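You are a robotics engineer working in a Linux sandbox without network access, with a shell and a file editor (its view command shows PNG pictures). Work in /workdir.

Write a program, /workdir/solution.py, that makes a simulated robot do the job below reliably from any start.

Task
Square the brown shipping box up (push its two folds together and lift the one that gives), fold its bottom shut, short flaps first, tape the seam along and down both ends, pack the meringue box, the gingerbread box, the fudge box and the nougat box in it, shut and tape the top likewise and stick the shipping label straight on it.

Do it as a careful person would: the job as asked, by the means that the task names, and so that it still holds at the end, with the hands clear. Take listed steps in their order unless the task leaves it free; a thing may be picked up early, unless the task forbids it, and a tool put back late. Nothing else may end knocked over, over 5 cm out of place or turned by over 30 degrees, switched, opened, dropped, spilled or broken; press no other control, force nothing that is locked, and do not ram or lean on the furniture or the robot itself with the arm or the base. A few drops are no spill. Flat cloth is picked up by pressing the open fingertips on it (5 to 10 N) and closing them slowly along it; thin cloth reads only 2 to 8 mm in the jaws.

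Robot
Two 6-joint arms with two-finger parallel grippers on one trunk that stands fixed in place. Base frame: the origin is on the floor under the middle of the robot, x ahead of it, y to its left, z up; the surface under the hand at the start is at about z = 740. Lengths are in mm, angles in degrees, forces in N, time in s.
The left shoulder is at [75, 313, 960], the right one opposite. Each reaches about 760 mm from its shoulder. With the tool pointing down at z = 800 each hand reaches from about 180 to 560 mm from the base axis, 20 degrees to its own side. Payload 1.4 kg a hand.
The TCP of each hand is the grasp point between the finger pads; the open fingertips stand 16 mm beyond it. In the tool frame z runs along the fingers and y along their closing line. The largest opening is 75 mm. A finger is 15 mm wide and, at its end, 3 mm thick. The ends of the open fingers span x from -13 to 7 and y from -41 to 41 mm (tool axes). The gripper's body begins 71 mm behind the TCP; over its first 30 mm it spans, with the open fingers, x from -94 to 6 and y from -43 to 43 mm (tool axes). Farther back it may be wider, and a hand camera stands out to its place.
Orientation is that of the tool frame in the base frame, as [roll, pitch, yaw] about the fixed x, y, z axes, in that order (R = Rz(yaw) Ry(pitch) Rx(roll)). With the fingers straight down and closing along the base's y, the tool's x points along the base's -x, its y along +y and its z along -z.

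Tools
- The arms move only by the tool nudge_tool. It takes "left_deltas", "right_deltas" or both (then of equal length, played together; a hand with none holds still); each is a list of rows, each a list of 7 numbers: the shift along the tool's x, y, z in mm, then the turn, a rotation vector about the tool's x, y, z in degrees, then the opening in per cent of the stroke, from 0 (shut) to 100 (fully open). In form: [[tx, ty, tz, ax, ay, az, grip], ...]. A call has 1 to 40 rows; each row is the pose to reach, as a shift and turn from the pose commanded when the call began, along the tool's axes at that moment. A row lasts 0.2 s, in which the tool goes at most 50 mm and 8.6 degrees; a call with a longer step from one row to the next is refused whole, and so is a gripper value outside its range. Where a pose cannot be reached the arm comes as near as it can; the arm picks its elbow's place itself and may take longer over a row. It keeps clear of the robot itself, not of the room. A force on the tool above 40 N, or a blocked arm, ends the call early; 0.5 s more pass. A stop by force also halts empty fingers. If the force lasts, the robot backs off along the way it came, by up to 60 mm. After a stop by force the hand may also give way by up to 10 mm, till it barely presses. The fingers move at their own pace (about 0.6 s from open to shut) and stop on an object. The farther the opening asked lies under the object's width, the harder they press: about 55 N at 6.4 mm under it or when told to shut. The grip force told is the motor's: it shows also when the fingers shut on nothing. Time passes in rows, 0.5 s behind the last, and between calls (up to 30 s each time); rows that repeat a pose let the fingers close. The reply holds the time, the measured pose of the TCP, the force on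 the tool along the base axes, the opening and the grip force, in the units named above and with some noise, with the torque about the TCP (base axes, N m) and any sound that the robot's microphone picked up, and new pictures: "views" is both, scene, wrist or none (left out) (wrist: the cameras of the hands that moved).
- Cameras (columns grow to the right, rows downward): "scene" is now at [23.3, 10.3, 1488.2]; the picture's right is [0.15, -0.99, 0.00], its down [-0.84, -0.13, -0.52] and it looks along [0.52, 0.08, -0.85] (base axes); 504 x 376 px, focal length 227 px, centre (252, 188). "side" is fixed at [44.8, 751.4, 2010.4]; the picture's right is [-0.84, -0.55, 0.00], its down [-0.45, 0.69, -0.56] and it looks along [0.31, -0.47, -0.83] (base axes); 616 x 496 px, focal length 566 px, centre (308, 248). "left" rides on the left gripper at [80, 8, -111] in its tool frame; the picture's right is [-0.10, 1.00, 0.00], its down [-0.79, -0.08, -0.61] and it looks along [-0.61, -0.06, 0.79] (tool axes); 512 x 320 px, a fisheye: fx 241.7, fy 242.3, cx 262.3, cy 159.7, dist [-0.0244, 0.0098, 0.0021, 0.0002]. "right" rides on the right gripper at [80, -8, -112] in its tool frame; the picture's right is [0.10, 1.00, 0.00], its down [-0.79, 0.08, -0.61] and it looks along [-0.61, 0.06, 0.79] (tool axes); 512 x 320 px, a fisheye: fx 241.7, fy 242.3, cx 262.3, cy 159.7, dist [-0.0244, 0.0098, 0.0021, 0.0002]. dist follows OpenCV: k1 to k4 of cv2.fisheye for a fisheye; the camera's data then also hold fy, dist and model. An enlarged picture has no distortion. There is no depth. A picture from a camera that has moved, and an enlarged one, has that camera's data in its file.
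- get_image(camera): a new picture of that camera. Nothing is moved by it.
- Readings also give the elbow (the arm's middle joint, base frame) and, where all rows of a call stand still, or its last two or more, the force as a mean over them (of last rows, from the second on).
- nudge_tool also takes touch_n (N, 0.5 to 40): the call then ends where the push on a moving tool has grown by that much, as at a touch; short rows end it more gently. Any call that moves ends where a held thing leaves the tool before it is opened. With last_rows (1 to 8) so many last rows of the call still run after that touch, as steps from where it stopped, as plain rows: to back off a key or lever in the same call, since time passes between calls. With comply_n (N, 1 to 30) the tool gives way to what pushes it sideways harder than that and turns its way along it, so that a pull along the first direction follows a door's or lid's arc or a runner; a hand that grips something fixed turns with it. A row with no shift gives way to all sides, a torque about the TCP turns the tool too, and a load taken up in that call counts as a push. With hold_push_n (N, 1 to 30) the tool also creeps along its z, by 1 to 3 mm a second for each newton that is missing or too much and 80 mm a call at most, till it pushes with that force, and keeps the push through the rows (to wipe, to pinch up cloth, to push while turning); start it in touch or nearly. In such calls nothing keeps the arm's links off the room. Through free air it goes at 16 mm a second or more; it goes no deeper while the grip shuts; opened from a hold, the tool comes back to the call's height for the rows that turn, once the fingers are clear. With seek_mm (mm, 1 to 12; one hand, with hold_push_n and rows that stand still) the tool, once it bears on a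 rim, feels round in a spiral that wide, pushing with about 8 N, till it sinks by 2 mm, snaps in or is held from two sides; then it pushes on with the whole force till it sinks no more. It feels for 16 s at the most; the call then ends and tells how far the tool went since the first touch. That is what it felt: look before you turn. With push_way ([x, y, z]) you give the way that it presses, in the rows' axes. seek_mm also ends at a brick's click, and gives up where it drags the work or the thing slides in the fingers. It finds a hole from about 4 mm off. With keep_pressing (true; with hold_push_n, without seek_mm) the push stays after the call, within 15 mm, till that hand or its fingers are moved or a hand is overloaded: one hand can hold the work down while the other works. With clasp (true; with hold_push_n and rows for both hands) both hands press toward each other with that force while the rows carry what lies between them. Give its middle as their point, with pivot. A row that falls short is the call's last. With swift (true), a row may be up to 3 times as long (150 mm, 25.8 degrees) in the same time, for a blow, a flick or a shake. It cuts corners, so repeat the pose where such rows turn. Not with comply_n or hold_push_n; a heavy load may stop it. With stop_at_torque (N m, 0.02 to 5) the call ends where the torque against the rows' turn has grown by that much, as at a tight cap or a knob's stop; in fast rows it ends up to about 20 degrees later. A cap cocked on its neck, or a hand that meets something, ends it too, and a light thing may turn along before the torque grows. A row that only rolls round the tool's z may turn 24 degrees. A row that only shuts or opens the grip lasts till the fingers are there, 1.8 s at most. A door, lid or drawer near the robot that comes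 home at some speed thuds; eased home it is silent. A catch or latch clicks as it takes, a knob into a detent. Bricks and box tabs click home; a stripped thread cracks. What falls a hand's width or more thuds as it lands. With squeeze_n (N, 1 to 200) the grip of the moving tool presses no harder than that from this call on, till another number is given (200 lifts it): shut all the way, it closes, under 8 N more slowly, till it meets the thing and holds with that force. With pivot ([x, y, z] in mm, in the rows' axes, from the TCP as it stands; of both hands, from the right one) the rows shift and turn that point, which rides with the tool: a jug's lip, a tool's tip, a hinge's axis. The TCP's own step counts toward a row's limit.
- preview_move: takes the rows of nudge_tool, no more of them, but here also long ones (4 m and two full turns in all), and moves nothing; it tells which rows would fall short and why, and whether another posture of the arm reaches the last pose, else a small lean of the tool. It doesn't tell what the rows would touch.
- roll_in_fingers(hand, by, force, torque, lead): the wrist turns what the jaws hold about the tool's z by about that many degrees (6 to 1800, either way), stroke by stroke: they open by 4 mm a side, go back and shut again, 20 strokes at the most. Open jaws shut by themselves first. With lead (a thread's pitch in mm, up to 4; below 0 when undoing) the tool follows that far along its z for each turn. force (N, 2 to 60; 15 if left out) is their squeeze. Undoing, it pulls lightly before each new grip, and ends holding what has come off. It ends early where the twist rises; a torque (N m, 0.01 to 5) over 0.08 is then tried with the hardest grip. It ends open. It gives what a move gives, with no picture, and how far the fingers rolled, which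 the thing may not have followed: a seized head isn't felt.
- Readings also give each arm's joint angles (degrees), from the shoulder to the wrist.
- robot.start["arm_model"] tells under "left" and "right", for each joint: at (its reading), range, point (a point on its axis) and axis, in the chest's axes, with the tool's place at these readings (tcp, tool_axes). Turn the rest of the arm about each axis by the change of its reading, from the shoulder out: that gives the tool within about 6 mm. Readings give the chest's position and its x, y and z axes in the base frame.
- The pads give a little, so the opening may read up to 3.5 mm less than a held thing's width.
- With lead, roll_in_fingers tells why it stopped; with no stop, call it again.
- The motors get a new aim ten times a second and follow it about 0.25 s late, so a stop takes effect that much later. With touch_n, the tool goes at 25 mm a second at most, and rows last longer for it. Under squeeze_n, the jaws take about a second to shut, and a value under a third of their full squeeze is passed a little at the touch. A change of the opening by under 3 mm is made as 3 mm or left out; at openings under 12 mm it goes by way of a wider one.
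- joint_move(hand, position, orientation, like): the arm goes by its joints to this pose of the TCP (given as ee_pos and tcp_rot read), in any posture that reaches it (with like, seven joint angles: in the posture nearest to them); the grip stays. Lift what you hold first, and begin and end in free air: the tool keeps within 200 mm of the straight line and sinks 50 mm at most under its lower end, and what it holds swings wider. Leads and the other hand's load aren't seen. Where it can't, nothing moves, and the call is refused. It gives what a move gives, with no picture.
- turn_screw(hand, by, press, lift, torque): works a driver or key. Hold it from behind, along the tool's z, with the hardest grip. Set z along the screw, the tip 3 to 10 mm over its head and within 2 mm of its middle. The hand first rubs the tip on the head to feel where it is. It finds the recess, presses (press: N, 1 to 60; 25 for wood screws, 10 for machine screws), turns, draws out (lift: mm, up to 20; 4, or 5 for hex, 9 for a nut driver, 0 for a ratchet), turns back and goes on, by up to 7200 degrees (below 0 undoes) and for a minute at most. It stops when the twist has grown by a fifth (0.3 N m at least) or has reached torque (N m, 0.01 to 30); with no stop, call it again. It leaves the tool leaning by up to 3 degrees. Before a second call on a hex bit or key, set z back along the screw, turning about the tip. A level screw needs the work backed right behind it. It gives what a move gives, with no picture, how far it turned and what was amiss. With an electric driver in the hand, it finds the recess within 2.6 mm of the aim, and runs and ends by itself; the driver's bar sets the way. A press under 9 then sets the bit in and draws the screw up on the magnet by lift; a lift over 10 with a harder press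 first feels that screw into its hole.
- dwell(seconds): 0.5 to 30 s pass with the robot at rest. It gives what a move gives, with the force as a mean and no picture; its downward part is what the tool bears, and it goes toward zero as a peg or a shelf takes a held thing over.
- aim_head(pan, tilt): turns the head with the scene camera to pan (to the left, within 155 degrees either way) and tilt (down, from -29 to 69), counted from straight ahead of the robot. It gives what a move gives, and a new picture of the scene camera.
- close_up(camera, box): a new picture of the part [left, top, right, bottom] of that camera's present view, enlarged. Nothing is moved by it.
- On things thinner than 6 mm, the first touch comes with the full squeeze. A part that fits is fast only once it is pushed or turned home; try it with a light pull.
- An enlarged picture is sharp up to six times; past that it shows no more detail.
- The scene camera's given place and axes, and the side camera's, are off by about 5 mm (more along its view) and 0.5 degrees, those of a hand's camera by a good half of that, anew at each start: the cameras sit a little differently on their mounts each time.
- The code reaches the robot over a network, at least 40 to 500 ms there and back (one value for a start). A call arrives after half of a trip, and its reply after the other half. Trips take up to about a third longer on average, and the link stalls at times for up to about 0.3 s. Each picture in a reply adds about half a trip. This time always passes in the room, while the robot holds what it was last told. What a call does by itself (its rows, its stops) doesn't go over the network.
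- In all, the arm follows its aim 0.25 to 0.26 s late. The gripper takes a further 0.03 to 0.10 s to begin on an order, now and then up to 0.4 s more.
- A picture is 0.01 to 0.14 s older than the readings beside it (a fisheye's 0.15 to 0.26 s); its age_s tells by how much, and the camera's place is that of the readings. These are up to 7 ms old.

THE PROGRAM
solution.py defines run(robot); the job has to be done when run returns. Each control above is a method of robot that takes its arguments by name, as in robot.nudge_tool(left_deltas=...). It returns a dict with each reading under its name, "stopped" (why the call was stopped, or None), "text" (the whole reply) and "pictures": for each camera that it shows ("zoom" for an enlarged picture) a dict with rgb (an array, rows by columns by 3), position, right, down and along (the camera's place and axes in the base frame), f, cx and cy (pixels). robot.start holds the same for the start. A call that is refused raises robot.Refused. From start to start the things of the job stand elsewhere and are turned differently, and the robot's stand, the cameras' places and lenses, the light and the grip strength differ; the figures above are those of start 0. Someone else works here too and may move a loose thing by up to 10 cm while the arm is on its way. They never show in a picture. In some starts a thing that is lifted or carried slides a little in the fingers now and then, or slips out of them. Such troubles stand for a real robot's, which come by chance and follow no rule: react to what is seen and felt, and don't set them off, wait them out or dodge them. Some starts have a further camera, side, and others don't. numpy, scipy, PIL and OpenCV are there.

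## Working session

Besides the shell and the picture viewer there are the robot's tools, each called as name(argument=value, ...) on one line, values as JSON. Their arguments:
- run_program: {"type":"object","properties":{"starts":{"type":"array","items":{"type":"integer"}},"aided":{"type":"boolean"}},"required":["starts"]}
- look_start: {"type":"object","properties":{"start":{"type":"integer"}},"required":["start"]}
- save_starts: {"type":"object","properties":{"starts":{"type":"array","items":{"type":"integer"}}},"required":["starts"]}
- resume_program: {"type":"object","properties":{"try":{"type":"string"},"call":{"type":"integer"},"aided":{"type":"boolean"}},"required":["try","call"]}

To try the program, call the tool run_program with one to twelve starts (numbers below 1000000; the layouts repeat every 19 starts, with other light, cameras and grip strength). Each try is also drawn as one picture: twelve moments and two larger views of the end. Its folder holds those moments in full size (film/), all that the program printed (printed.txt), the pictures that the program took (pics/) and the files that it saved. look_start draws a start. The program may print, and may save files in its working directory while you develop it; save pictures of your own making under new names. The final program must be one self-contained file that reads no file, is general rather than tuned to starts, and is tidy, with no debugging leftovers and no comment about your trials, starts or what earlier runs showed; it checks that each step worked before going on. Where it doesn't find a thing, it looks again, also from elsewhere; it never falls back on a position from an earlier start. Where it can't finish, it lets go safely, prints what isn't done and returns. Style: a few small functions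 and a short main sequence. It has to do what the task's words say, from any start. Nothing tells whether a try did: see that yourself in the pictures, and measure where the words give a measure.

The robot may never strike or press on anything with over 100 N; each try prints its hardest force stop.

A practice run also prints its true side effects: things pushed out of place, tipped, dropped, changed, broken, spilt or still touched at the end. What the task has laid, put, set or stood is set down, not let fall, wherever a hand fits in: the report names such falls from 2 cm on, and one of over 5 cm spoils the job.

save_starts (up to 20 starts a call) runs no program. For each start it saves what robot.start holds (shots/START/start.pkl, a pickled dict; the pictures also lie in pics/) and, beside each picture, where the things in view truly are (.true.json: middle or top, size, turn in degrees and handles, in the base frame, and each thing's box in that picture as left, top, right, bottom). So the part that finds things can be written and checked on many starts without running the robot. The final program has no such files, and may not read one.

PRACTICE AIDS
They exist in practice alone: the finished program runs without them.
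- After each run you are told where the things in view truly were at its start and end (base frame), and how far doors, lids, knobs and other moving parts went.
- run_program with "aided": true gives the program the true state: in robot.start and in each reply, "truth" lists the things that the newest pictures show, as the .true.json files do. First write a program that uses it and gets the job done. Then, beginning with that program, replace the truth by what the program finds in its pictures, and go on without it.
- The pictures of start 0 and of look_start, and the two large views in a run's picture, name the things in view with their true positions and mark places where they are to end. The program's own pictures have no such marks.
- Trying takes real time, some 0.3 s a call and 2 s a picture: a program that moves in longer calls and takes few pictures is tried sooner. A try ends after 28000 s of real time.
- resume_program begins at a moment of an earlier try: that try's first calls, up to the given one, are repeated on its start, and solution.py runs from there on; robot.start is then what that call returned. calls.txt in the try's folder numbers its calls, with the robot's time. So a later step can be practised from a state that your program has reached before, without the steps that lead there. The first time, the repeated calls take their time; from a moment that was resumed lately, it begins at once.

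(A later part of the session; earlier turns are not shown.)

```bash
cd /workdir; cat src/d_a_things.py src/d_b_box.py
```

```text
# ---------------------------------------------------------------- finding things

# A shape has edges, blocks that fill it, patches of colour, and the height of its frame when it lies about.
Shape = namedtuple("Shape", "lines solids patches level")
# Tints as they differ from the table's.
RED, GREEN, YELLOW, BLUE = (0.55, 0.05, -0.55), (-0.26, -0.1, -0.6), (0.17, -0.42, -0.35), (-0.26, 0.32, -0.55)
WHITE, DARK = (-0.13, 0.18, 0.35), (-0.14, 0.19, -0.95)

GRID = np.stack(np.meshgrid(np.arange(130, 850, 2.0), np.arange(-800, 800, 2.0), TABLE), -1)[:, :, 0]

BOX, GUN, LABEL = "shipping box", "tape gun", "shipping label"
SWEETS = {"meringue box": ((100, 50, 42), RED), "gingerbread box": ((105, 48, 34), GREEN),
          "fudge box": ((75, 45, 30), YELLOW), "nougat box": ((80, 40, 28), BLUE)}
# The gun's frame lies in the middle of its handle: x toward the roller, z up as it lies on the table.
ROLL, ROLLER = np.array([121.0, 24, 0]), np.array([229.0, -34, 0])


def oblong(x, y, z=0):
    return outline(np.array([(x, y, z), (-x, y, z), (-x, -y, z), (x, -y, z)], float))


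def ring(middle, radius, count=24):
    return outline(np.array([middle + radius * level(360 * i / count) for i in range(count)]))


def sweet_shape(size, colour):
    """A coloured box with a white label; its frame lies under its middle."""
    x, y, z = np.multiply(size, (0.5, 0.5, 1))
    solid = [block(np.eye(4), (-x, -y, 0), (x, y, z))]
    return Shape(block_edges(solid), solid, [(colour, oblong(x - 2, y - 2, z)), (WHITE, oblong(x - 12, y - 11, z))], 0)


def gun_shape():
    handle = [block(np.eye(4), (-64, -11, -16), (64, 11, 16))]
    drums = [block(frame(middle) @ turn(Z, angle), (-0.9 * radius, -0.37 * radius, -24), (0.9 * radius, 0.37 * radius, 24))
             for middle, radius in ((ROLL, 54), (ROLLER, 12)) for angle in (0, 45, 90, 135)]
    plate, top = [block(np.eye(4), (150, -36, -29), (225, 0, 20))], ROLL + 24 * Z
    lines = block_edges(handle) + ring(top, 54) + ring(top, 38) + ring(ROLL - 24 * Z, 54) + ring(ROLLER + 25 * Z, 12, 8)
    patches = [(RED, oblong(55, 4, 16)), (RED, ring(top, 28)), (YELLOW, ring(top, 46))]
    return Shape(lines, handle + drums + plate, patches, 29)


def label_shape():
    """The label on its feeder; its frame has x toward its top, away from the end that overhangs."""
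    rim = [(np.array([-20, y, 0]), np.array([70, y, 0])) for y in (-48, 48)] + [(np.array([66, -40, 0]), np.array([66, 40, 0]))]
    return Shape(oblong(57, 38), [block(np.eye(4), (-34, -59, -75), (86, 59, -0.5))],
                 [(WHITE, oblong(51, 33)), (DARK, rim)], 75)


SHAPES = {LABEL: label_shape(), GUN: gun_shape(), **{name: sweet_shape(*sweet) for name, sweet in SWEETS.items()}}


def table_tint(picture):
    return np.nanmedian(tints(picture, GRID[100:-100:5, 60:260:5]), (0, 1))


def spot(picture, shape):
    """The three level poses at which a shape's patches best match a picture's colours, with how well (0 to 1)."""
    usual, layers = table_tint(picture), []
    for colour, lines in shape.patches:
        points = dotted(lines, 4)[0]
        off = (tints(picture, GRID + (shape.level + points[0, 2]) * Z) - usual - colour) / (0.15, 0.15, 0.45)
        layers.append((np.pad(np.nan_to_num(np.exp(-(off ** 2).sum(2) / 2)), 110).astype(np.float32), points))
    rows, columns = GRID.shape[:2]
    scores = np.ones((48, rows, columns), np.float32)
    for i, score in enumerate(scores):
        for likeness, points in layers:
            cells = np.rint(at(turn(Z, 7.5 * i), points[::2]) / 2).astype(int) + 110
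            score *= sum(likeness[v:v + rows, u:u + columns] for u, v, _ in cells) / len(cells)
    found = []
    for _ in range(3):
        i, v, u = np.unravel_index(scores.argmax(), scores.shape)
        found.append((frame(GRID[v, u] + shape.level * Z) @ turn(Z, 7.5 * i), scores[i, v, u] ** (1 / len(layers))))
        scores[:, max(v - 20, 0):v + 20, max(u - 20, 0):u + 20] = 0
    return found


def middle(T, shape):
    """The middle of a shape and a radius that takes it in."""
    ends = at(T, np.reshape(shape.lines, (-1, 3)))
    low, high = ends.min(0), ends.max(0)
    return (low + high) / 2, np.linalg.norm(high - low) / 2


def find(rig, name):
    """Look for a thing round its last place, then all over the table, then from the parked hands."""
    shape = SHAPES[name]
    views = [((450, y, TABLE), 290, side) for y, side in ((380, None), (-400, None), (0, None), (440, "left"), (-440, "right"))]
    if name in rig.places:
        point, radius = middle(rig.places[name], shape)
        views.insert(0, (point, radius + 90, None))
    for point, radius, side in views:
        picture = rig.look(point, radius, side)
        edges, others = Edges(picture), rig.around(name) + ([] if side else rig.blocks())
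        for guess, match in spot(picture, shape):
            T, fit = locate(edges, shape.lines, guess, (8, 8, 0, 0, 0, 8), shape.solids, others)
            if fit > 0.6 and match * fit > 0.27:
                log("found", name, T[:3, 3], round(heading(T[:3, 0]), 1), round(match, 2), round(fit, 2))
                return rig.remember(name, T, shape)
    raise Miss(f"the {name} is nowhere to be seen")


def confirm(rig, name, side=None):
    """With the hands on their way, check from the head or from a hand that a thing is still where it was."""
    place, shape = rig.places[name], rig.shapes[name]
    point, radius = middle(place, shape)
    rig.rest()
    edges, others = Edges(rig.look(point, radius + 30, side)), [] if side else rig.blocks()
    (N, near), (T, far) = (locate(edges, shape.lines, place, (mm, mm, 0, 0, 0, mm / 2), shape.solids, others) for mm in (5, 40))
    log("confirm", name, (inv(place) @ N)[:2, 3], round(near, 2), (inv(place) @ T)[:2, 3], round(far, 2))
    check(near > max(0.22 if name == BOX else 0.42, 0.8 * far), f"the {name} isn't where it was")

# ---------------------------------------------------------------- the box

# The box's frame: x along the seam, y across it, z out of the end that is worked on.
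LONG, SHORT, DEEP, FLAP, CARD = 110.0, 80.0, 50.5, 80.5, 4.0
LID = DEEP + CARD / 2                                 # how far a shut end lies from the middle


def walls(skew=90):
    """The frames of front, right, back and left wall (y inward), with their half widths."""
    lean = SHORT * np.array([cos(skew), sin(skew), 0])
    return [(frame(-lean), LONG), (shift(LONG) @ turn(Z, skew), SHORT),
            (frame(lean) @ turn(Z, 180), LONG), (shift(-LONG) @ turn(Z, 180 + skew), SHORT)]


def flap_frame(wall, fold, end=1, skew=90):
    """The frame at a flap's crease: z toward its free edge, y out of its inner face."""
    W, _ = walls(skew)[wall]
    return W @ turn(Y, 90 - 90 * end) @ shift(0, -CARD / 2, DEEP - CARD * (wall % 2)) @ turn(X, -fold)


def flap_block(wall, fold, end=1, skew=90):
    half = walls()[wall][1] - CARD
    return block(flap_frame(wall, fold, end, skew), (-half, -CARD / 2, 0), (half, CARD / 2, FLAP))


def box_blocks(near=(0,) * 4, far=(0,) * 4, skew=90):
    """The box's panels, with the flaps of its two ends folded by these angles."""
    panels = [block(W, (-half, -CARD, -DEEP + CARD * (i % 2)), (half, 0, DEEP - CARD * (i % 2)))
              for i, (W, half) in enumerate(walls(skew))]
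    return panels + [flap_block(i, folds[i], end, skew) for end, folds in ((1, near), (-1, far)) for i in range(4)]


# A bench frame lies on the table under the lying box: x away from the robot, y toward the left fold.
# A seat is a level frame at the standing box's middle: y along the seam, x away from the robot.
FOLD, SLOT, BRIM = LONG + SHORT, LONG - SHORT, DEEP + FLAP
STANDING, FOLDING, TAPING = aim((0, 0, 0), Z, -Y), (405, 15), (442, 67)
# How the four flaps of an end may stand.
OPEN, TUCKED, HALF, CREASED, SHUT = (0,) * 4, (0, 81, 0, 81), (0, 86, 48, 86), (44, 88, 52, 88), (90,) * 4


def box_shape(T, level, upper=OPEN, lower=OPEN, skew=90):
    solids = placed(T, box_blocks(upper, lower, skew))
    return Shape(block_edges(solids), solids, None, level)


def lying(skew):
    return box_shape(aim((0, SHORT * (1 - cos(skew)), CARD + SHORT * sin(skew)), -X, -Y), 0, skew=skew)


def standing(upper, lower, skew=90):
    return box_shape(STANDING, LID if lower == SHUT else BRIM, upper, lower, skew)


def silhouette(picture, blocks):
    """Where blocks show in a picture, at a quarter of its size."""
    mask = np.zeros(np.array(picture["rgb"].shape[:2]) // 4, np.float32)
    for T, half in blocks:
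        corners = np.clip(project(picture, at(T, CORNERS * half)), -5000, 5000) - 1.5
        cv2.fillConvexPoly(mask, cv2.convexHull(corners.astype(np.int32)), 1, shift=2)
    return mask


def card_map(rig, picture):
    """At a quarter of a picture's size: 1 where it shows card, -1 where it doesn't, 0 where that can't be told."""
    seen = 1 - silhouette(picture, rig.blocks())
    light = np.log(cv2.resize(picture["rgb"], seen.shape[::-1], interpolation=cv2.INTER_AREA) + np.float32(1))
    table = table_tint(rig.camera)
    warmth, shade = light[..., 0] - light[..., 2] - table[0] + table[1], np.maximum(table[2] - light.mean(2) - 0.35, 0)
    return np.float32(np.clip((warmth + 0.22 * shade - 0.08) / 0.025, -1, 1) * (warmth < 0.3) * seen)


def cover_card(picture, card, shape, T):
    """Slide a shape over the table to where it covers most card and least else; returns that amount and its pose."""
    for reach in (45, 10):
        mask, middle = silhouette(picture, placed(T, shape.solids)), T[:3, 3]
        _, cover, _, step = cv2.minMaxLoc(cv2.matchTemplate(np.pad(card, reach), mask, cv2.TM_CCORR))
        pixels = (project(picture, middle + np.array([X, Y])) - project(picture, middle)).T
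        T = shift(*np.linalg.solve(pixels, 4 * (np.array(step) - reach))) @ T
    return cover, T


def search(rig, shapes):
    """Look for the box near its last place, then all over the table.

    Returns the key of the shape that it has, its pose and the edges of the picture that shows it.
    """
    place = rig.places.get(BOX, shift(400, 0, TABLE))
    for radius, turns in ((215, 2), (420, 6), (215, 1)):
        picture = rig.look((*place[:2, 3], TABLE + 70), radius)
        edges, card, found = Edges(picture), card_map(rig, picture), []
        for key, shape in shapes.items():
            guesses = (shift(z=TABLE + shape.level - place[2, 3]) @ place @ turn(Z, 8 * i) for i in range(-turns, turns + 1))
            T = max((cover_card(picture, card, shape, T) for T in guesses), key=lambda cover: cover[0])[1]
            T, fit = locate(edges, shape.lines, T, (12, 12, 0, 0, 0, 10), shape.solids, rig.blocks())
            covered = card * silhouette(picture, placed(T, shape.solids))
            found.append((covered.sum(), covered.sum() / (np.abs(covered).sum() + 1), fit, key, T))
        most = max(1, *(cover for cover, *_ in found))
        _, pure, fit, key, T = max(found, key=lambda f: f[0] / most + f[2])
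        log("search", key, T[:3, 3], round(heading(T[:3, 0]), 1), round(fit, 2), round(pure, 2), " ".join("%s:%.2f" % (f[3], f[0] / most + f[2]) for f in sorted(found, key=lambda f: -f[0] / most - f[2])[:3]))
        if radius < 300 and fit > 0.28 and pure > 0.75 and np.linalg.norm((T - place)[:2, 3]) < 70:
            return key, T, edges
        place = T
    raise Miss("the box can't be made out")


def find_lying(rig, skews):
    """The bench frame of the lying box, and which of these angles its walls make."""
    skew, bench, _ = search(rig, {skew: lying(skew) for skew in skews})
    return rig.remember(BOX, bench, lying(skew)), skew


def flap_angle(rig, edges, seat, wall, upper, lower):
    """How far one of the upper flaps is folded."""
    def seen(angle):
        solids = placed(seat @ STANDING, box_blocks(upper[:wall] + (angle,) + upper[wall + 1:], lower))
        lines, blocks = block_edges(solids[4 + wall:5 + wall]), solids + rig.blocks()
        return shown(edges, lines[4:], blocks) * (0.3 + shown(edges, lines[0:3:2], blocks))

    return max(range(-12, 94, 3), key=seen)


def find_box(rig, lower, *uppers):
    """The seat of the standing box whose upper flaps stand about as in one of these ways, and their true angles."""
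    upper, guess, edges = search(rig, {upper: standing(upper, lower) for upper in uppers})
    loose = {OPEN: range(4), TUCKED: range(4), HALF: (0, 2), CREASED: (0, 2)}.get(upper, ())
    upper = tuple(flap_angle(rig, edges, guess, wall, upper, lower) if wall in loose else upper[wall] for wall in range(4))
    shapes = [standing(upper, lower, skew) for skew in (90, 86, 94)]
    seat, fit, shape = max(((*locate(edges, shape.lines, guess, (6, 6, 0, 0, 0, 5), shape.solids, rig.blocks()), shape)
                            for shape in shapes), key=lambda found: found[1])
    log("flaps", upper, seat[:3, 3], round(heading(seat[:3, 0]), 1), round(fit, 2))
    return rig.remember(BOX, seat, shape, [box_room(upper)]), upper


def box_room(upper=OPEN):
    top = DEEP + CARD + FLAP * cos(min(upper))
    return block(np.eye(4), (-SHORT - CARD, -LONG - CARD, -BRIM), (SHORT + CARD, LONG + CARD, top))


def station(rig, x, yaw):
    """The seat at this distance and turn that leaves the box room to turn among the other things."""
    def crowded(y):
        return max(25 - clearance(np.array([(422, y, TABLE + 20, 150)]), rig.around(BOX)), 0)

    return shift(x, easiest((-5, 5, -15, 15, -25, 25, -35, 35, -45), crowded), rig.places[BOX][2, 3]) @ turn(Z, yaw)
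```

```bash
cd /workdir; cat src/e_square.py src/f_clasp.py src/g_flaps.py
```

```text
# ---------------------------------------------------------------- squaring up

SKEWS = (3, 90, 20, 50, 84, 96, 72, 61, 40, 30, 11)
LEDGE = 60.0     # where along the near edge the lower long flap is pinned


def pin(bench, out, z, pitch, lean):
    """The left hand's shut tips at the upper short flap's near edge."""
    return bench @ hand((CARD - BRIM - out, LEDGE, z), 0, pitch, 90, -lean)


def fork(bench, skew, along, pitch, lean):
    """The right hand with the right fold between its open fingers."""
    fold = np.array([along, -SLOT - 2 * SHORT * cos(skew), 2 * SHORT * sin(skew) + 2 * CARD])
    behind = np.interp(skew, (3, 90, 120, 150), (2, 3, 11, 24))
    return bench @ hand(fold - (0, behind, 14), pitch=pitch, lean=lean) @ shift(y=7.5 / sin(lean))


def pin_trouble(rig, bench, way=(66, 5)):
    return rig.trouble("left", [pin(bench, 20, 7, *way), pin(bench, -14, 12, *way)], rig.around(BOX), 0)


def fork_trouble(rig, bench, stages, way=(-15, 80, 20)):
    forks = [fork(bench @ shift(y=y), skew, *way) for y, skew in stages]
    return rig.trouble("right", forks, rig.around(BOX), 15 / sin(way[2]))


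def forking(rig, bench, stages, alongs):
    """Where along the fold and how steeply the right hand best forks it; the fingers are set for that."""
    ways = [(along, pitch, lean) for lean in (24, 16) for pitch in (85, 78, 70, 92, 62, 54) for along in alongs]
    way = easiest(ways, lambda way: fork_trouble(rig, bench, stages, way))
    rig.grip({"left": 0, "right": 15 / sin(way[2])})
    return way


def slide_flat(rig, bench, spot):
    """Press on the flat box with both hands, and slide it to a spot."""
    def pressers(T, z=0, way=None):
        along, pitch = way or pressing
        return {side: T @ hand((along, 65 * sign, 12.5 + z), 0, pitch, lean=-12 * sign) for side, sign in WAYS.items()}

    pressing = easiest([(along, pitch) for along in (0, 35, -35, 70, 105) for pitch in (75, 84, 66)], lambda way: max(
        rig.trouble(side, [T], rig.around(BOX), 0) for P in (bench, spot) for z in (0, 80) for side, T in pressers(P, z, way).items()))
    rig.grip(dict.fromkeys(HANDS, 0))
    rig.travel(pressers(bench, 80))
    rig.move(pressers(bench, 15))
    confirm(rig, BOX)
    heights = rig.touch(pressers(bench))
    starts, ends = ({side: shift(z=heights[side]) @ T for side, T in pressers(P).items()} for P in (bench, spot))
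    rig.move(starts, 30, dict.fromkeys(HANDS, -7 * Z))
    for side in HANDS:
        rig.arms[side].trim = 2.8 * unit((ends[side] - starts[side])[:3, 3])
    rig.reach(ends, dict.fromkeys(HANDS, -7 * Z), within=5)
    dev(rig, "slid!")
    rig.ease({side: [rig.pose(side), shift(z=80) @ rig.pose(side)] for side in HANDS})
    rig.remember(BOX, spot, lying(3))
    rig.park()


def make_room(rig, bench):
    """Get the flat box to where both hands can get at it, unless it lies so; returns its bench frame."""
    def trouble(spot):
        gaps = [clearance(carried(between(bench, spot, t), rim), rig.around(BOX)) for t in (0, 0.3, 0.6, 1)]
        forks = min(fork_trouble(rig, spot, [(-10, 2), (-142, 138)], (along, 74, 24)) for along in (-40, 0))
        stop = rig.trouble("left", [spot @ hand((-15, FOLD + 14, 0), 0, 74)], rig.around(BOX), 0)
        return pin_trouble(rig, spot) + forks + stop + 2 * (min(gaps[0], 12) - min(*gaps, 12))

    rim = np.pad(dotted(oblong(BRIM, FOLD, 8), 20)[0], ((0, 0), (0, 1)))
    spots = [shift(x, bench[1, 3] + y, TABLE) @ turn(Z, yaw) for x in (405, 430, 455, 480) if x > min(bench[0, 3], 420)
             for y in range(-60, 61, 10) for yaw in (-8, 0, 8, 16)]
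    spot = easiest(sorted(spots, key=lambda spot: np.dot(apart(spot, shift(435, bench[1, 3] / 2, TABLE)), (1, 3))), trouble)
    for bearable in (4, 10):
        log("room", spot[:2, 3], heading(spot[:3, 0]), round(trouble(bench)), round(trouble(spot)))
        if trouble(bench) > trouble(spot) + bearable or abs(heading(bench[:3, 0])) > 20:
            slide_flat(rig, bench, spot)
            bench, _ = find_lying(rig, (3,))
    return bench


def pin_ledge(rig, bench, way, top):
    """From the top of the flat box, bring the left tips round onto the lower flap where it juts out."""
    aim_below = 3.5
    for depth in (8, 15, 22):
        rig.ease({"left": [pin(bench, 2 - depth, top + 9, *way), pin(bench, 26 - depth, top + 9, *way),
                           pin(bench, 26 - depth, top - aim_below, *way)]}, 40)
        rig.settle("left")
        rig.move({"left": pin(bench, -depth, top - aim_below, *way)}, 25)
        log("at", at(inv(bench), rig.pose("left")[:3, 3]) - (CARD - BRIM - 0, LEDGE, top))
        sunk = 8 - rig.touch({"left": pin(bench, -depth, top - 8, *way)})["left"]
        log("sunk", sunk)
        if not 4 < sunk < 8.7:
            aim_below += 2 * np.sign(6 - sunk)
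        elif rig.bear({"left": rig.pose("left")}, {"left": 2.5 * bench[:3, 0] - 12 * Z})["left"][2, 3] > -4:
            return
    raise Miss("the fingers find no hold on the lower flap")


def prise(rig, bench):
    """Take the folds off their dead centre: hold the lower layer down, push the right fold in and lift it."""
    pinning = easiest([(pitch, lean) for pitch in (60, 66, 71) for lean in (5, 15)], lambda way: pin_trouble(rig, bench, way))
    way, left = forking(rig, bench, [(-10, 2), (0, 46)], (-40, -15, 15)), bench[:3, 1]
    landing = {"left": pin(bench, -14, 12.5, *pinning), "right": fork(bench @ shift(y=-10), 2, *way)}
    rig.travel({side: shift(z=100) @ T for side, T in landing.items()})
    rig.move({side: shift(z=22) @ T for side, T in landing.items()})
    confirm(rig, BOX)
    rig.settle(*HANDS)
    heights = rig.touch(landing)
    pin_ledge(rig, bench, pinning, 12.5 + heights["left"])
    level = shift(z=heights["right"]) @ bench
    level = rig.bear({"right": fork(level, 2, *way)}, {"right": 6 * left - 3 * Z})["right"] @ level
    dev(rig, "pinned")
    for skew, speed, push in ((7, 15, 6), (15, 30, 5), (25, 50, 4), (36, 50, 4), (46, 50, 4)):
        rig.move({"right": fork(level, skew, *way)}, speed, {"right": push * left})
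        dev(rig, "up%d" % skew)
    rig.rest(6)
    dev(rig, "held!")
    rig.move({"right": [fork(level, skew, *way) for skew in (32, 19)]}, 60, {"right": left})
    off = fork(level @ shift(y=-8), 16, *way)
    rig.ease({"left": [rig.goal("left"), shift(z=100) @ rig.goal("left") @ shift(z=-20)], "right": [off, shift(z=100) @ off]}, 80)
    rig.park()


def erect(rig, bench, first):
    """Push the folds together, lift the right one and take it past square, since the card springs back."""
    def slide(skew):
        return np.interp(skew, (max(first, 55), 100), (0, 2 * SHORT * (cos(first) - cos(85))))

    def stop(skew, way=None):
        along, pitch = way or stopping
        tip = (along, FOLD + 2 - slide(skew), np.interp(skew, (55, 70), (0, 13)))
        return levels["left"] @ hand(tip, pitch=pitch, lean=-np.interp(skew, (45, 85, 115), (0, 33, 53)))

    def lifter(skew):
        return fork(levels["right"] @ shift(y=-slide(skew)), skew, *way)

    left, levels = bench[:3, 1], dict.fromkeys(HANDS, bench)
    ways = [(along, pitch) for pitch in (85, 78, 70, 92, 62, 54) for along in (-15, 10, -38, 35)]
    stopping = easiest(ways, lambda way: rig.trouble(
        "left", [frame(12 * left) @ stop(first, way), stop(55, way), stop(115, way)], rig.around(BOX), 0))
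    way = forking(rig, bench, [(-9, first), (-slide(90), 90), (-slide(138), 138)], (-15, 10, -38, 35))
    beside = {"left": frame(12 * left) @ stop(first), "right": frame(-9 * left) @ lifter(first)}
    rig.travel({side: shift(z=100) @ T for side, T in beside.items()})
    rig.move({side: shift(z=22) @ T for side, T in beside.items()})
    confirm(rig, BOX)
    rig.settle(*HANDS)
    rig.move({"right": shift(z=-3) @ beside["right"]}, 40)
    if first < 55:
        levels["left"] = shift(z=rig.touch({"left": beside["left"]})["left"]) @ bench
        rig.move({"left": stop(first)}, 30)
    slips = rig.bear({"left": stop(first), "right": shift(z=-3) @ lifter(first)},
                     {"left": -4 * left - 5 * Z * (first < 55), "right": 4 * left})
    levels = {side: frame(left * (slips[side][:3, 3] @ left)) @ levels[side] for side in HANDS}
    dev(rig, "squeeze")
    for skew in (skew for skew in (12, 25, 40, 55, 70, 85, 100, 115) if skew > first + 4):
        ahead, down = np.interp(skew, (100, 115), (4, 3)), np.interp(skew, (12, 70, 100, 115), (0, 2, 4, 6))
        rig.move({"left": stop(skew), "right": lifter(skew)}, 60,
                 {"left": -ahead * left - 5 * Z * (skew <= 55), "right": ahead * left - down * Z})
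        dev(rig, "th%d" % skew)
        if skew == 55:
            check(find_lying(rig, (55, 45, 17))[1] > 17, "the folds don't give")
    rig.move({"right": lifter(115)}, push={"right": left - 7 * Z})
    rig.ease({"left": [stop(115) @ shift(z=-10), shift(z=20) @ stop(115) @ shift(z=-60)]}, 100)
    rig.remember(BOX, bench @ shift(y=-slide(115)), lying(115))
    rig.park("left")
    for skew, down in ((125, 5), (140, 3)):
        rig.move({"right": lifter(skew)}, 60, {"right": 0.5 * left - down * Z})
    rig.rest(22)
    dev(rig, "held!")
    rig.ease({"right": [lifter(125), lifter(110), lifter(95), frame(40 * Z - 40 * left) @ lifter(90)]})
    rig.remember(BOX, rig.places[BOX], lying(90))
    rig.park()


def square_up(rig):
    bench, skew = find_lying(rig, SKEWS)
    if skew < 10:
        prise(rig, make_room(rig, bench))
        bench, skew = find_lying(rig, (17, 3, 7, 12, 23, 30))
        check(skew > 5, "the folds stay flat")
    if skew < 80:
        erect(rig, bench, skew)
        check(find_lying(rig, SKEWS)[1] > 80, "the box doesn't stay square")

# ---------------------------------------------------------------- turning the box

def upend(rig, hold, half, landing, sweep, roll):
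    """Clasp the box between shut tips off its middle and lift it, so that it swings round under them.

    hold and landing are frames midway between the tips, which are half apart from them along y;
    sweep is how far the box's corners lie from there, and roll how far it rolls on over the edge that lands first.
    """
    def tips(T, tilt, gap=0):
        return {side: T @ shift(y=way * (half + CARD + 2 + gap)) @ turn(Y, tilt) @ hand((0, 0, 0), -45 * way, 0)
                for side, way in WAYS.items()}

    def carry(T, tilt, force, speed, height=None):
        T = T if height is None else shift(z=TABLE + height - T[2, 3]) @ T
        rig.move(tips(T, tilt), speed, {side: -way * force * T[:3, 1] for side, way in WAYS.items()})

    first = easiest((45, 55, 35, 65), lambda tilt: max(
        rig.trouble(side, [T], rig.around(BOX), 0) for side, T in tips(hold, tilt, 20).items()))
    rig.grip(dict.fromkeys(HANDS, 0))
    rig.travel({side: shift(z=70) @ T for side, T in tips(hold, first, 35).items()})
    confirm(rig, BOX)
    rig.move(tips(hold, first, 20), 100)
    rig.settle(*HANDS)
    carry(hold, first, 0, 40)
    carry(hold, first, 7, 40)
    dev(rig, "clasp")
    above = landing @ shift(-roll)
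    carry(between(hold, above, 0.3), 45, 7, 40, sweep - 25)
    dev(rig, "lift!")
    carry(between(hold, above, 0.6), 45, 7, 25, sweep + 12)
    rig.rest(2)
    carry(above, 72, 6, 40, sweep + 12)
    dev(rig, "turned!")
    carry(between(above, landing, 0.2), 72, 6, 30, sweep - 3)
    carry(landing, 72, 6, 30, sweep - 3 - roll / 3)
    dev(rig, "lower")
    carry(shift(z=-6) @ landing, 72, 5, 30)
    dev(rig, "down")
    carry(shift(z=-3) @ landing, 72, 0, 60)
    rig.move(tips(landing, 72, 25), 60)
    rig.move({side: shift(z=70) @ T for side, T in tips(landing, 60, 60).items()})


def stand_up(rig):
    """Stand the squared box on its top flaps."""
    bench, skew = find_lying(rig, (90, 84, 96))
    spot = station(rig, *FOLDING)
    spot[2, 3] = TABLE + BRIM
    upend(rig, bench @ shift(-33, SHORT * (1 - cos(skew)), SHORT + CARD), LONG, spot @ shift(z=33), 185, 20)
    rig.remember(BOX, spot, standing(OPEN, OPEN), [box_room()])
    rig.park()
    find_box(rig, OPEN, OPEN)


def turn_over(rig):
    """Turn the box end over end, from its open flaps onto its taped bottom."""
    seat, _ = find_box(rig, OPEN, SHUT)
    spot, across = station(rig, TAPING[0] - 25, TAPING[1]) @ shift(z=LID - BRIM), turn(Z, -90)
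    upend(rig, seat @ across @ shift(-25, 0, -37), SHORT, spot @ across @ shift(25, 0, 39), 167, 75)
    rig.remember(BOX, spot @ shift(y=-25), standing(OPEN, SHUT), [box_room()])
    rig.park()
    find_box(rig, SHUT, OPEN)

# ---------------------------------------------------------------- the flaps

FAR, NEAR, UPRIGHT = (2, 84, 22), (0, 84, 22), (0, 25, 62)   # pinches: the wall, how far left of its middle, how steep


def pinching(seat, pinch, angle=0, out=0, above=0):
    """The left hand on a long flap that is folded by this angle."""
    wall, along, pitch = pinch
    return seat @ STANDING @ flap_frame(wall, angle) @ hand(((wall - 1) * (along + out), 0, 52 + above), 90 * wall, pitch)


def take_flap(rig, seat, pinch, angle):
    rig.grip({"left": 36})
    rig.travel({"left": pinching(seat, pinch, angle, 15, 55)})
    rig.settle("left")
    rig.move({"left": pinching(seat, pinch, angle)}, 50)
    rig.settle("left")
    rig.grip({"left": 0})
    dev(rig, "pinch %.1f" % rig.opening("left"))
    check(1.2 < rig.opening("left") < 7, "the fingers missed the flap")


def bend(rig, seat, pinch, first):
    """Roll a pinched long flap in as far as the arm allows; returns that angle."""
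    angle = next((a for a in range(78, 54, -4) if rig.arms["left"].strain(pinching(seat, pinch, a)) < 9), 54)
    rig.move({"left": [pinching(seat, pinch, a) for a in np.linspace(first, angle, 6)]}, 60, {"left": -5 * Z})
    dev(rig, "bent %d" % angle)
    return angle


def leave_flap(rig, seat, pinch, angle):
    rig.ease({"left": pinching(seat, pinch, angle)})
    rig.grip({"left": 26})
    off = pinching(seat, pinch, angle, 32, 12) if pinch != UPRIGHT else pinching(seat, pinch, angle, 10, 25)
    rig.move({"left": [off, shift(z=55) @ pinching(seat, pinch, angle / 2, 35, 20)]}, 100)


def drag(rig, seat, spot, pinch, angle):
    """Drag the box to a spot by its pinched flap, and let go."""
    rig.ease({"left": [shift(z=8) @ pinching(between(seat, spot, t), pinch, angle) for t in np.linspace(0, 1, 5)]}, 50)
    rig.reach({"left": pinching(spot, pinch, angle)}, most=4)
    dev(rig, "moved!")
    leave_flap(rig, spot, pinch, angle)
    rig.remember(BOX, spot, rig.shapes[BOX], [box_room()])
    rig.park()


def bring_box(rig, place, lower, *uppers):
    """Find the box, and drag it to a station unless it is there; returns its seat and its flaps' angles."""
    for _ in range(3):
        seat, upper = find_box(rig, lower, *uppers)
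        spot, angle = station(rig, *place), upper[0]
        if angle > 75 or (np.abs((spot - seat)[:2, 3]) < (18, 28)).all() and apart(seat, spot)[1] < 7:
            return seat, upper
        pinch = NEAR if angle > 25 else UPRIGHT
        take_flap(rig, seat, pinch, angle)
        drag(rig, seat, spot, pinch, angle)
    raise Miss("the box can't be brought to its place")


def fold_short(rig, lower):
    """Fold both short flaps together, so that their pushes cancel, and hold them far in till the creases set."""
    def hands(angle, gap=0):
        return {side: seat @ hand(at(STANDING @ flap_frame(wall, angle), (0, -CARD - gap, 58)), 0, pitch, lean=lean)
                for side, wall, pitch, lean in (("left", 3, 68, -26), ("right", 1, 60, 26))}

    seat, upper = bring_box(rig, FOLDING, lower, OPEN, TUCKED)
    first = max(min(upper[1::2]), 0)
    rig.grip(dict.fromkeys(HANDS, 0))
    rig.travel({side: shift(z=55) @ T for side, T in hands(first, 18).items()})
    confirm(rig, BOX)
    rig.move(hands(first, 18), 100)
    rig.settle(*HANDS)
    rig.move(hands(first), 40)
    angles = [first] + [a for a in (10, 20, 30, 45, 60, 75, 90, 105, 120, 132, 136) if a > first]
    for before, angle in zip(angles, angles[1:]):
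        swivels = {side: turn(way * seat[:3, 0], angle - before) for side, way in WAYS.items()}
        rig.move(hands(angle), 40, {side: at(swivels[side], rig.arms[side].firmer(9)) for side in HANDS})
        if angle in (30, 90, 120): dev(rig, "f%d" % angle)
    rig.rest(15)
    dev(rig, "held!")
    rig.ease(hands(96), 40)
    rig.move({side: frame(way * 60 * seat[:3, 1] + 130 * Z) @ rig.goal(side) for side, way in WAYS.items()})
    rig.park()
    check(min(find_box(rig, lower, OPEN, TUCKED)[1][1::2]) > 68, "the short flaps don't stay in")


def crease_far(rig, seat, angle):
    """Crease the far long flap, while the right hand keeps the short flaps from jamming it."""
    holder = seat @ hand((-22, 0, DEEP - 4), 0, 60)
    rig.travel({"right": shift(z=25) @ holder @ shift(z=-100)})
    confirm(rig, BOX)
    rig.move({"right": shift(z=10) @ holder @ shift(z=-40)})
    rig.settle("right")
    rig.reach({"right": holder})
    take_flap(rig, seat, FAR, angle)
    angle = bend(rig, seat, FAR, angle)
    rig.ease({"right": shift(z=45) @ holder @ shift(z=-60)}, 120)
    rig.move({"left": pinching(seat, FAR, 0.6 * angle)}, 40, {"left": FREE})
    leave_flap(rig, seat, FAR, 0.6 * angle)
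    rig.park()


def crease_near(rig, seat, upper):
    """Crease the near long flap, while the right hand keeps the far one flat; then drag the box to where it is taped."""
    def presser(angle, gap=0):
        return seat @ hand(at(STANDING @ flap_frame(2, angle), (-10, -CARD - gap, 60)), 0, 63)

    take_flap(rig, seat, NEAR, upper[0])
    rig.travel({"right": shift(z=45) @ presser(upper[2])})
    rig.settle("right")
    rig.move({"right": presser(upper[2])}, 40)
    rig.move({"right": [presser(angle) for angle in np.linspace(upper[2], 90, 4)]}, 40, {"right": -7 * Z})
    rig.reach({"right": presser(90)}, {"right": -11 * Z})
    dev(rig, "flat!")
    angle = bend(rig, seat, NEAR, upper[0])
    rig.move({"right": presser(90)}, 40, {"right": -5 * Z})
    rig.ease({"right": [presser(70), presser(52, 5), presser(52, 5) @ shift(z=-80)]})
    dev(rig, "rightoff")
    rig.rest(5)
    drag(rig, seat, station(rig, *TAPING), NEAR, 0.6 * angle)


def fold_long(rig, lower):
    seat, upper = bring_box(rig, FOLDING, lower, TUCKED, HALF, CREASED)
    rig.grip({"right": 75})
    if upper[2] < 28:
        crease_far(rig, seat, upper[2])
        seat, upper = bring_box(rig, FOLDING, lower, TUCKED, HALF)
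        check(upper[2] > 28, "the far long flap doesn't stay in")
    crease_near(rig, seat, upper)
    check(min(find_box(rig, lower, HALF, CREASED)[1]) > 28, "the near long flap doesn't stay in")
```

```bash
cd /workdir; cat src/h_gun.py src/i_tape.py src/j_pack.py
```

```text
# ---------------------------------------------------------------- the tape gun

GUN_BALLS = [(-48, 0, 0, 22), (-10, 0, 0, 22), (30, 0, 0, 22), (*ROLL, 60), (185, -10, 0, 36), (*ROLLER, 28)]
WIELD = hand((45, 0, -10), 0, 88, 180)                # the right hand's grasp for taping
VISE = turn(X, 180) @ hand((0, 0, -10), 0, 90, 180)   # the left hand's, from the other side
SWAP = aim((330, 0, 1130), -Y, X)                     # where the grasp is changed


def carrying(rig):
    """The right hand's grasp in which it reaches the gun's place on the table."""
    return easiest([hand((38, 0, -10), 0, pitch) for pitch in (72, 80, 62, 54)], lambda grasp: rig.trouble(
        "right", [shift(z=z) @ rig.places[GUN] @ grasp for z in (0, 110)], rig.around(GUN), 46))


def bear_gun(rig, side, grasp):
    check(17 < rig.opening(side) < 26, "the gun isn't in the fingers")
    rig.arms[side].hold(GUN, grasp, GUN_BALLS, ((100, 8, 0), 5.3), ROLLER)


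def see_gun(rig, side):
    """Look how the gun sits in a hand; returns its pose."""
    arm, shape = rig.arms[side], SHAPES[GUN]
    rig.rest()
    guess = rig.pose(side) @ inv(arm.grasp)
    gun, fit = locate(Edges(rig.look(*middle(guess, shape))), shape.lines, guess, (12, 3, 10, 0, 12, 2), shape.solids,
                      rig.blocks())
    log("see gun", side, (inv(guess) @ gun)[:3, 3], rotvec(inv(guess) @ gun), round(fit, 2))
    check(fit > 0.3, "the gun can't be made out in the hand")
    bear_gun(rig, side, inv(gun) @ rig.pose(side))
    return gun


def hand_over(rig, giver, grasp):
    """Let the other hand take the gun in the air."""
    taker = OTHER[giver]
    rig.travel({giver: SWAP @ rig.arms[giver].grasp})
    rig.settle(giver)
    T = see_gun(rig, giver) @ grasp
    rig.grip({taker: 52})
    rig.travel({taker: T @ shift(z=-65)})
    rig.settle(taker)
    rig.move({taker: T}, 50)
    rig.settle(taker)
    rig.grip({taker: 0})
    bear_gun(rig, taker, grasp)
    rig.arms[giver].hold()
    rig.ease({side: rig.goal(side) for side in HANDS})
    rig.grip({giver: 52})
    rig.move({giver: rig.goal(giver) @ shift(z=-65)}, 80)


def lift_gun(rig):
    gun = find(rig, GUN)
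    grasp = carrying(rig)
    T = gun @ grasp
    rig.grip({"right": 46})
    rig.travel({"right": shift(z=110) @ T})
    confirm(rig, GUN, "right")
    rig.move({"right": shift(z=45) @ T})
    rig.settle("right")
    rig.move({"right": T}, 50)
    rig.settle("right")
    rig.grip({"right": 0})
    bear_gun(rig, "right", grasp)
    rig.ease({"right": [shift(z=20) @ T, shift(-15, 0, 120) @ T]})


def hold_gun(rig, grasp):
    """Get the gun into the right hand in this grasp, with the left hand for a vise."""
    left, right = (rig.arms[side] for side in HANDS)
    if GUN not in (left.thing, right.thing):
        lift_gun(rig)
    for _ in range(3):
        if right.thing == GUN:
            rig.travel({"right": SWAP @ right.grasp})
            see_gun(rig, "right")
            far, angle = apart(right.grasp, grasp)
            if far < 14 and angle < 9:
                return rig.park("left")
            hand_over(rig, "right", VISE)
        hand_over(rig, "left", grasp)
    raise Miss("the gun doesn't sit right in the hand")


def put_gun(rig):
    """Lay the gun back in its place."""
    home, arm = rig.places[GUN], rig.arms["right"]
    hold_gun(rig, carrying(rig))
    T = home @ arm.grasp
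    rig.travel({"right": shift(z=110) @ T})
    rig.move({"right": shift(z=22) @ T}, 100)
    rig.settle("right")
    rig.move({"right": T}, 25)
    arm.hold()
    rig.ease({"right": T})
    rig.rest()
    rig.grip({"right": 46})
    rig.move({"right": shift(z=90) @ T}, 100)
    rig.park()
    far, angle = apart(find(rig, GUN), home)
    rig.remember(GUN, home, SHAPES[GUN])
    check(far < 25 and angle < 15, "the gun doesn't lie in its place")

# ---------------------------------------------------------------- taping

# A seam frame lies on the middle of the seam: x toward the end nearer the robot, z up.
END, RIM = LONG + CARD, 12.0     # where the end walls are, and the roller's radius


def hold_shut(rig, seat):
    """Press both long flaps down with the left hand's two fingers."""
    holder = seat @ hand((0, 78, LID), -90, 62)
    aside = frame(-5 * seat[:3, 0])
    rig.grip({"left": 72})
    rig.travel({"left": aside @ shift(z=85) @ holder})
    confirm(rig, BOX)
    rig.settle("left")
    rig.move({"left": aside @ shift(z=45) @ holder}, 40)
    rig.move({"left": shift(z=20) @ holder}, 40, {"left": -10 * Z})
    rig.arms["left"].grip = 64
    rig.move({"left": holder}, 40, {"left": -20 * Z})
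    rig.rest()
    height = rig.pose("left")[2, 3] - holder[2, 3]
    dev(rig, "shut! %.1f" % height)
    check(height < 12, "the long flaps don't go down")
    rig.move({"left": rig.pose("left")}, 30, {"left": -20 * Z - 4.5 * seat[:3, 1]})


def hold_down(rig, seat):
    """Press on the taped top with the left hand's tips, so that the box stays while its end is taped."""
    presser = seat @ hand((58, 15, LID + 2), -160, 62, -60)
    rig.grip({"left": 0})
    rig.travel({"left": shift(z=45) @ presser})
    rig.settle("left")
    rig.move({"left": presser}, 40)
    rig.bear({"left": presser}, {"left": -12 * Z})


def let_go(rig, away):
    rig.ease({"left": [rig.goal("left"), shift(z=30) @ rig.goal("left") @ shift(z=-away)]})
    rig.park("left")


def run_tape(rig, seat, force):
    """Roll the tape up the far end, along the seam and down the near end, and cut it there."""
    seam, arm, wall = seat @ shift(z=LID) @ turn(Z, 90), rig.arms["right"], END + RIM

    def pose(s, z, slope):
        """The hand, with the roller at (s, z) and the handle rising at this slope behind it."""
        return seam @ aim((s, 0, z), Y, (-cos(slope), 0, -sin(slope))) @ frame(-ROLLER) @ arm.grasp

    def roller():
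        return at(inv(seam) @ rig.pose("right"), arm.point)

    def note(*a):
        log(np.array(a, float), roller(), "trim", seam[:3, :3].T @ arm.trim, rig.sounds.count("rip"), rig.sounds.count("snap"), "L", at(inv(seam), rig.pose("left")[:3, 3]), *((seam[:3, :3].T @ rig.last[h + "_force"]).round() for h in HANDS))

    def bring(s, z, slope, ahead=0, down=0, within=2):
        rig.reach({"right": pose(s, z, slope)}, {"right": seam[:3, :3] @ (ahead, 0, -down)}, within=within)
        note(s, z, slope, ahead, down)

    def roll(s, z, slope, ahead=0, down=0):
        press = seam[:3, :3] @ (ahead, 0, -down)
        rig.move({"right": pose(s, z, slope)}, 30, {"right": press + arm.trim})
        arm.catch_up(press, 6)
        note(s, z, slope, ahead, down)

    def lean_on(s, z, slope, way):
        """Press the roller on an end wall, harder and harder; returns where it feels the wall."""
        felt = []
        for ahead in (2, 4, 6, force - 2):
            bring(s, z, slope, way * ahead, within=4)
            felt.append(roller()[0] - 1.3 * way * ahead)
            if abs(felt[-1] - s) > 22:
                dev(rig, "slides!")
                rig.ease({"right": pose(s - 25 * way, z, slope)})
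                raise Miss("the box slides away from the roller")
        return felt[-1]

    rig.travel({"right": pose(-wall - 35, 10, 97)})
    hold_shut(rig, seat)
    bring(-wall - 18, -68, 97, within=3)
    dev(rig, "before!")
    rig.sounds = ""
    far = lean_on(-wall, -68, 97, 1)
    for z in (-57, -46, -35, -24, -13):
        roll(far, z, 97, force - 2)
    dev(rig, "wall1!")
    check("rip" in rig.sounds, "the tape doesn't take")
    bring(far, -8, 97, 5, within=4)
    bring(far - 1, -6, 97, 0.01, within=4)
    bring(far - 2, 20, 97, within=3)
    bring(far + 27, 18, 97, within=3)
    rig.press("left", -14 * Z)
    for down in (2, 6, force):
        bring(far + 27, RIM, 97, 0, down, within=3)
    for s in range(-87, 107, 12):
        roll(s, RIM, np.interp(s, (-99, -20, 50, 100), (97, 72, 55, 47)), 0, force)
        if s == -39:
            dev(rig, "mid!")
            let_go(rig, 40)
        if s == 93:
            hold_down(rig, seat)
    bring(106, RIM + 1, 47, 0, 0.01, within=4)
    rig.press("left", -20 * Z + 4.5 * seat[:3, 1])
    bring(wall + 14, RIM + 2, 47, within=4)
    bring(wall + 12, -15, 47, within=3)
    near = lean_on(wall, -15, 47, -1)
    for z in (-27, -40, -53, -66):
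        roll(near, z, 47, 2 - force)
    dev(rig, "down!")
    for slope in (53, 59):
        bring(near, -66, slope, -6, within=4)
    rig.ease({"right": [pose(wall + 30, -66, 60), pose(wall + 30, 40, 60)]}, 40)
    let_go(rig, 0)


def tape_gaps(rig, seat):
    """How many centimetres of the seam and of the near end show no tape."""
    picture, seam = rig.look(at(seat, 30 * Z), 150), seat @ shift(z=LID) @ turn(Z, 90)
    line = [(s, 0) for s in range(-100, 105, 10)] + [(END, z) for z in (-12, -22, -32)]
    tint = tints(picture, at(seam, [[(s, y, z) for y in (-12, -8, 8, 12, -44, -36, 36, 44)] for s, z in line]))
    orange = tint[..., 0] - tint[..., 1]
    contrast = orange[:, :4].mean(1) - orange[:, 4:].mean(1)
    log("tape", (100 * contrast).round())
    return np.sum(contrast < 0.07)


def tape(rig, lower):
    """Tape the upper end; where that leaves gaps, once more and harder."""
    seat, _ = bring_box(rig, TAPING, lower, CREASED, SHUT)
    for force in (11, 14):
        hold_gun(rig, WIELD)
        run_tape(rig, seat, force)
        rig.park()
        seat, _ = find_box(rig, lower, CREASED, SHUT)
        if tape_gaps(rig, seat) < 2:
            return
    raise Miss("the tape has gaps")

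# ---------------------------------------------------------------- packing

# Each hand packs two things side by side in the half of the box that is farther from it.
BERTHS = (("left", 29), ("left", -29), ("right", 29), ("right", -29))
FLOOR = 2 * CARD - LID                                # the height of the box's floor in its seat


def take_sweet(rig, name, side):
    """Pick a sweet box up by its long sides, with the hand slanting along it."""
    (length, width, height), _ = SWEETS[name]

    def grasp(pitch):
        return hand((length / 2 - 34, 0, max(height - 19, 12)), 0, pitch)

    ways = [(rig.places[name] @ turn(Z, way), pitch) for pitch in (57, 63, 51, 70, 45, 78, 39) for way in (0, 180)]
    place, pitch = easiest(ways, lambda way: rig.trouble(
        side, [shift(z=z) @ way[0] @ grasp(way[1]) for z in (0, 90)], rig.around(name), width + 24))
    T = place @ grasp(pitch)
    rig.grip({side: width + 24})
    rig.travel({side: shift(z=90) @ T})
    confirm(rig, name, side)
    rig.move({side: shift(z=32) @ T})
    rig.settle(side)
    rig.move({side: T}, 50)
    rig.settle(side)
    rig.grip({side: 0}, squeeze=22)
    rig.rest()
    dev(rig, "grip %.1f" % rig.opening(side))
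    check(abs(rig.opening(side) - width) < 6, f"the fingers missed the {name}")
    rig.arms[side].hold(name, grasp(pitch), [(x, 0, height / 2, 30) for x in (-28, 0, 28)])
    del rig.rooms[name]
    rig.move({side: shift(z=90) @ T}, 100)


def stow(rig, name, seat, side, row):
    """Set a held sweet box down in its berth; the slanting hand only just fits in."""
    (length, width, _), _ = SWEETS[name]
    base, arm = seat @ turn(Z, -90 * WAYS[side]), rig.arms[side]
    pitch = np.clip(-np.degrees(np.arcsin(arm.grasp[2, 2])), 53, 63)
    ends = at(hand((0, 0, 0), 0, pitch) @ inv(arm.grasp), [(-length / 2, 0, 0), (length / 2, 0, 0)])

    def pose(height, back=0, slant=0):
        T = base @ hand((68 - 1.1 * (pitch - 57) - back, row, height - ends[:, 2].min()), 0, pitch)
        return turn(np.cross(T[:3, 3] - arm.pivots[0], Z) * (1, 1, 0) / 450, slant, T[:3, 3]) @ T

    slant = easiest((0, 5, 10, 15, 20), lambda slant: arm.strain(pose(BRIM + 20, 20, slant)))
    way = [pose(BRIM + 20, 20, slant), pose(BRIM - 45, 4, slant / 3), pose(BRIM - 110), pose(FLOOR + 12)]
    rig.travel({side: way[0]})
    confirm(rig, BOX)
    for T in way:
        rig.move({side: T}, 60)
        rig.settle(side)
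        dev(rig, "in")
    rig.move({side: pose(FLOOR - 2)}, 25)
    rig.rest()
    high = rig.pose(side)[2, 3] - pose(FLOOR)[2, 3]
    dev(rig, "down! %.1f" % high)
    check(abs(rig.opening(side) - width) < 6 and high < 15, f"the {name} didn't get down to the box's floor")
    rig.grip({side: width + 9})
    arm.hold()
    rig.move({side: way[2::-1]}, 80)


def pack(rig, name):
    seat, _ = bring_box(rig, FOLDING, SHUT, OPEN)
    side = next((side for side in HANDS if rig.arms[side].thing == name), None)
    if not side:
        y = find(rig, name)[1, 3]
        side = max(rig.berths, key=lambda berth: WAYS[berth[0]] * y)[0]
        take_sweet(rig, name, side)
    berth = next(berth for berth in rig.berths if berth[0] == side)
    stow(rig, name, seat, *berth)
    rig.berths.remove(berth)
    rig.park()
```

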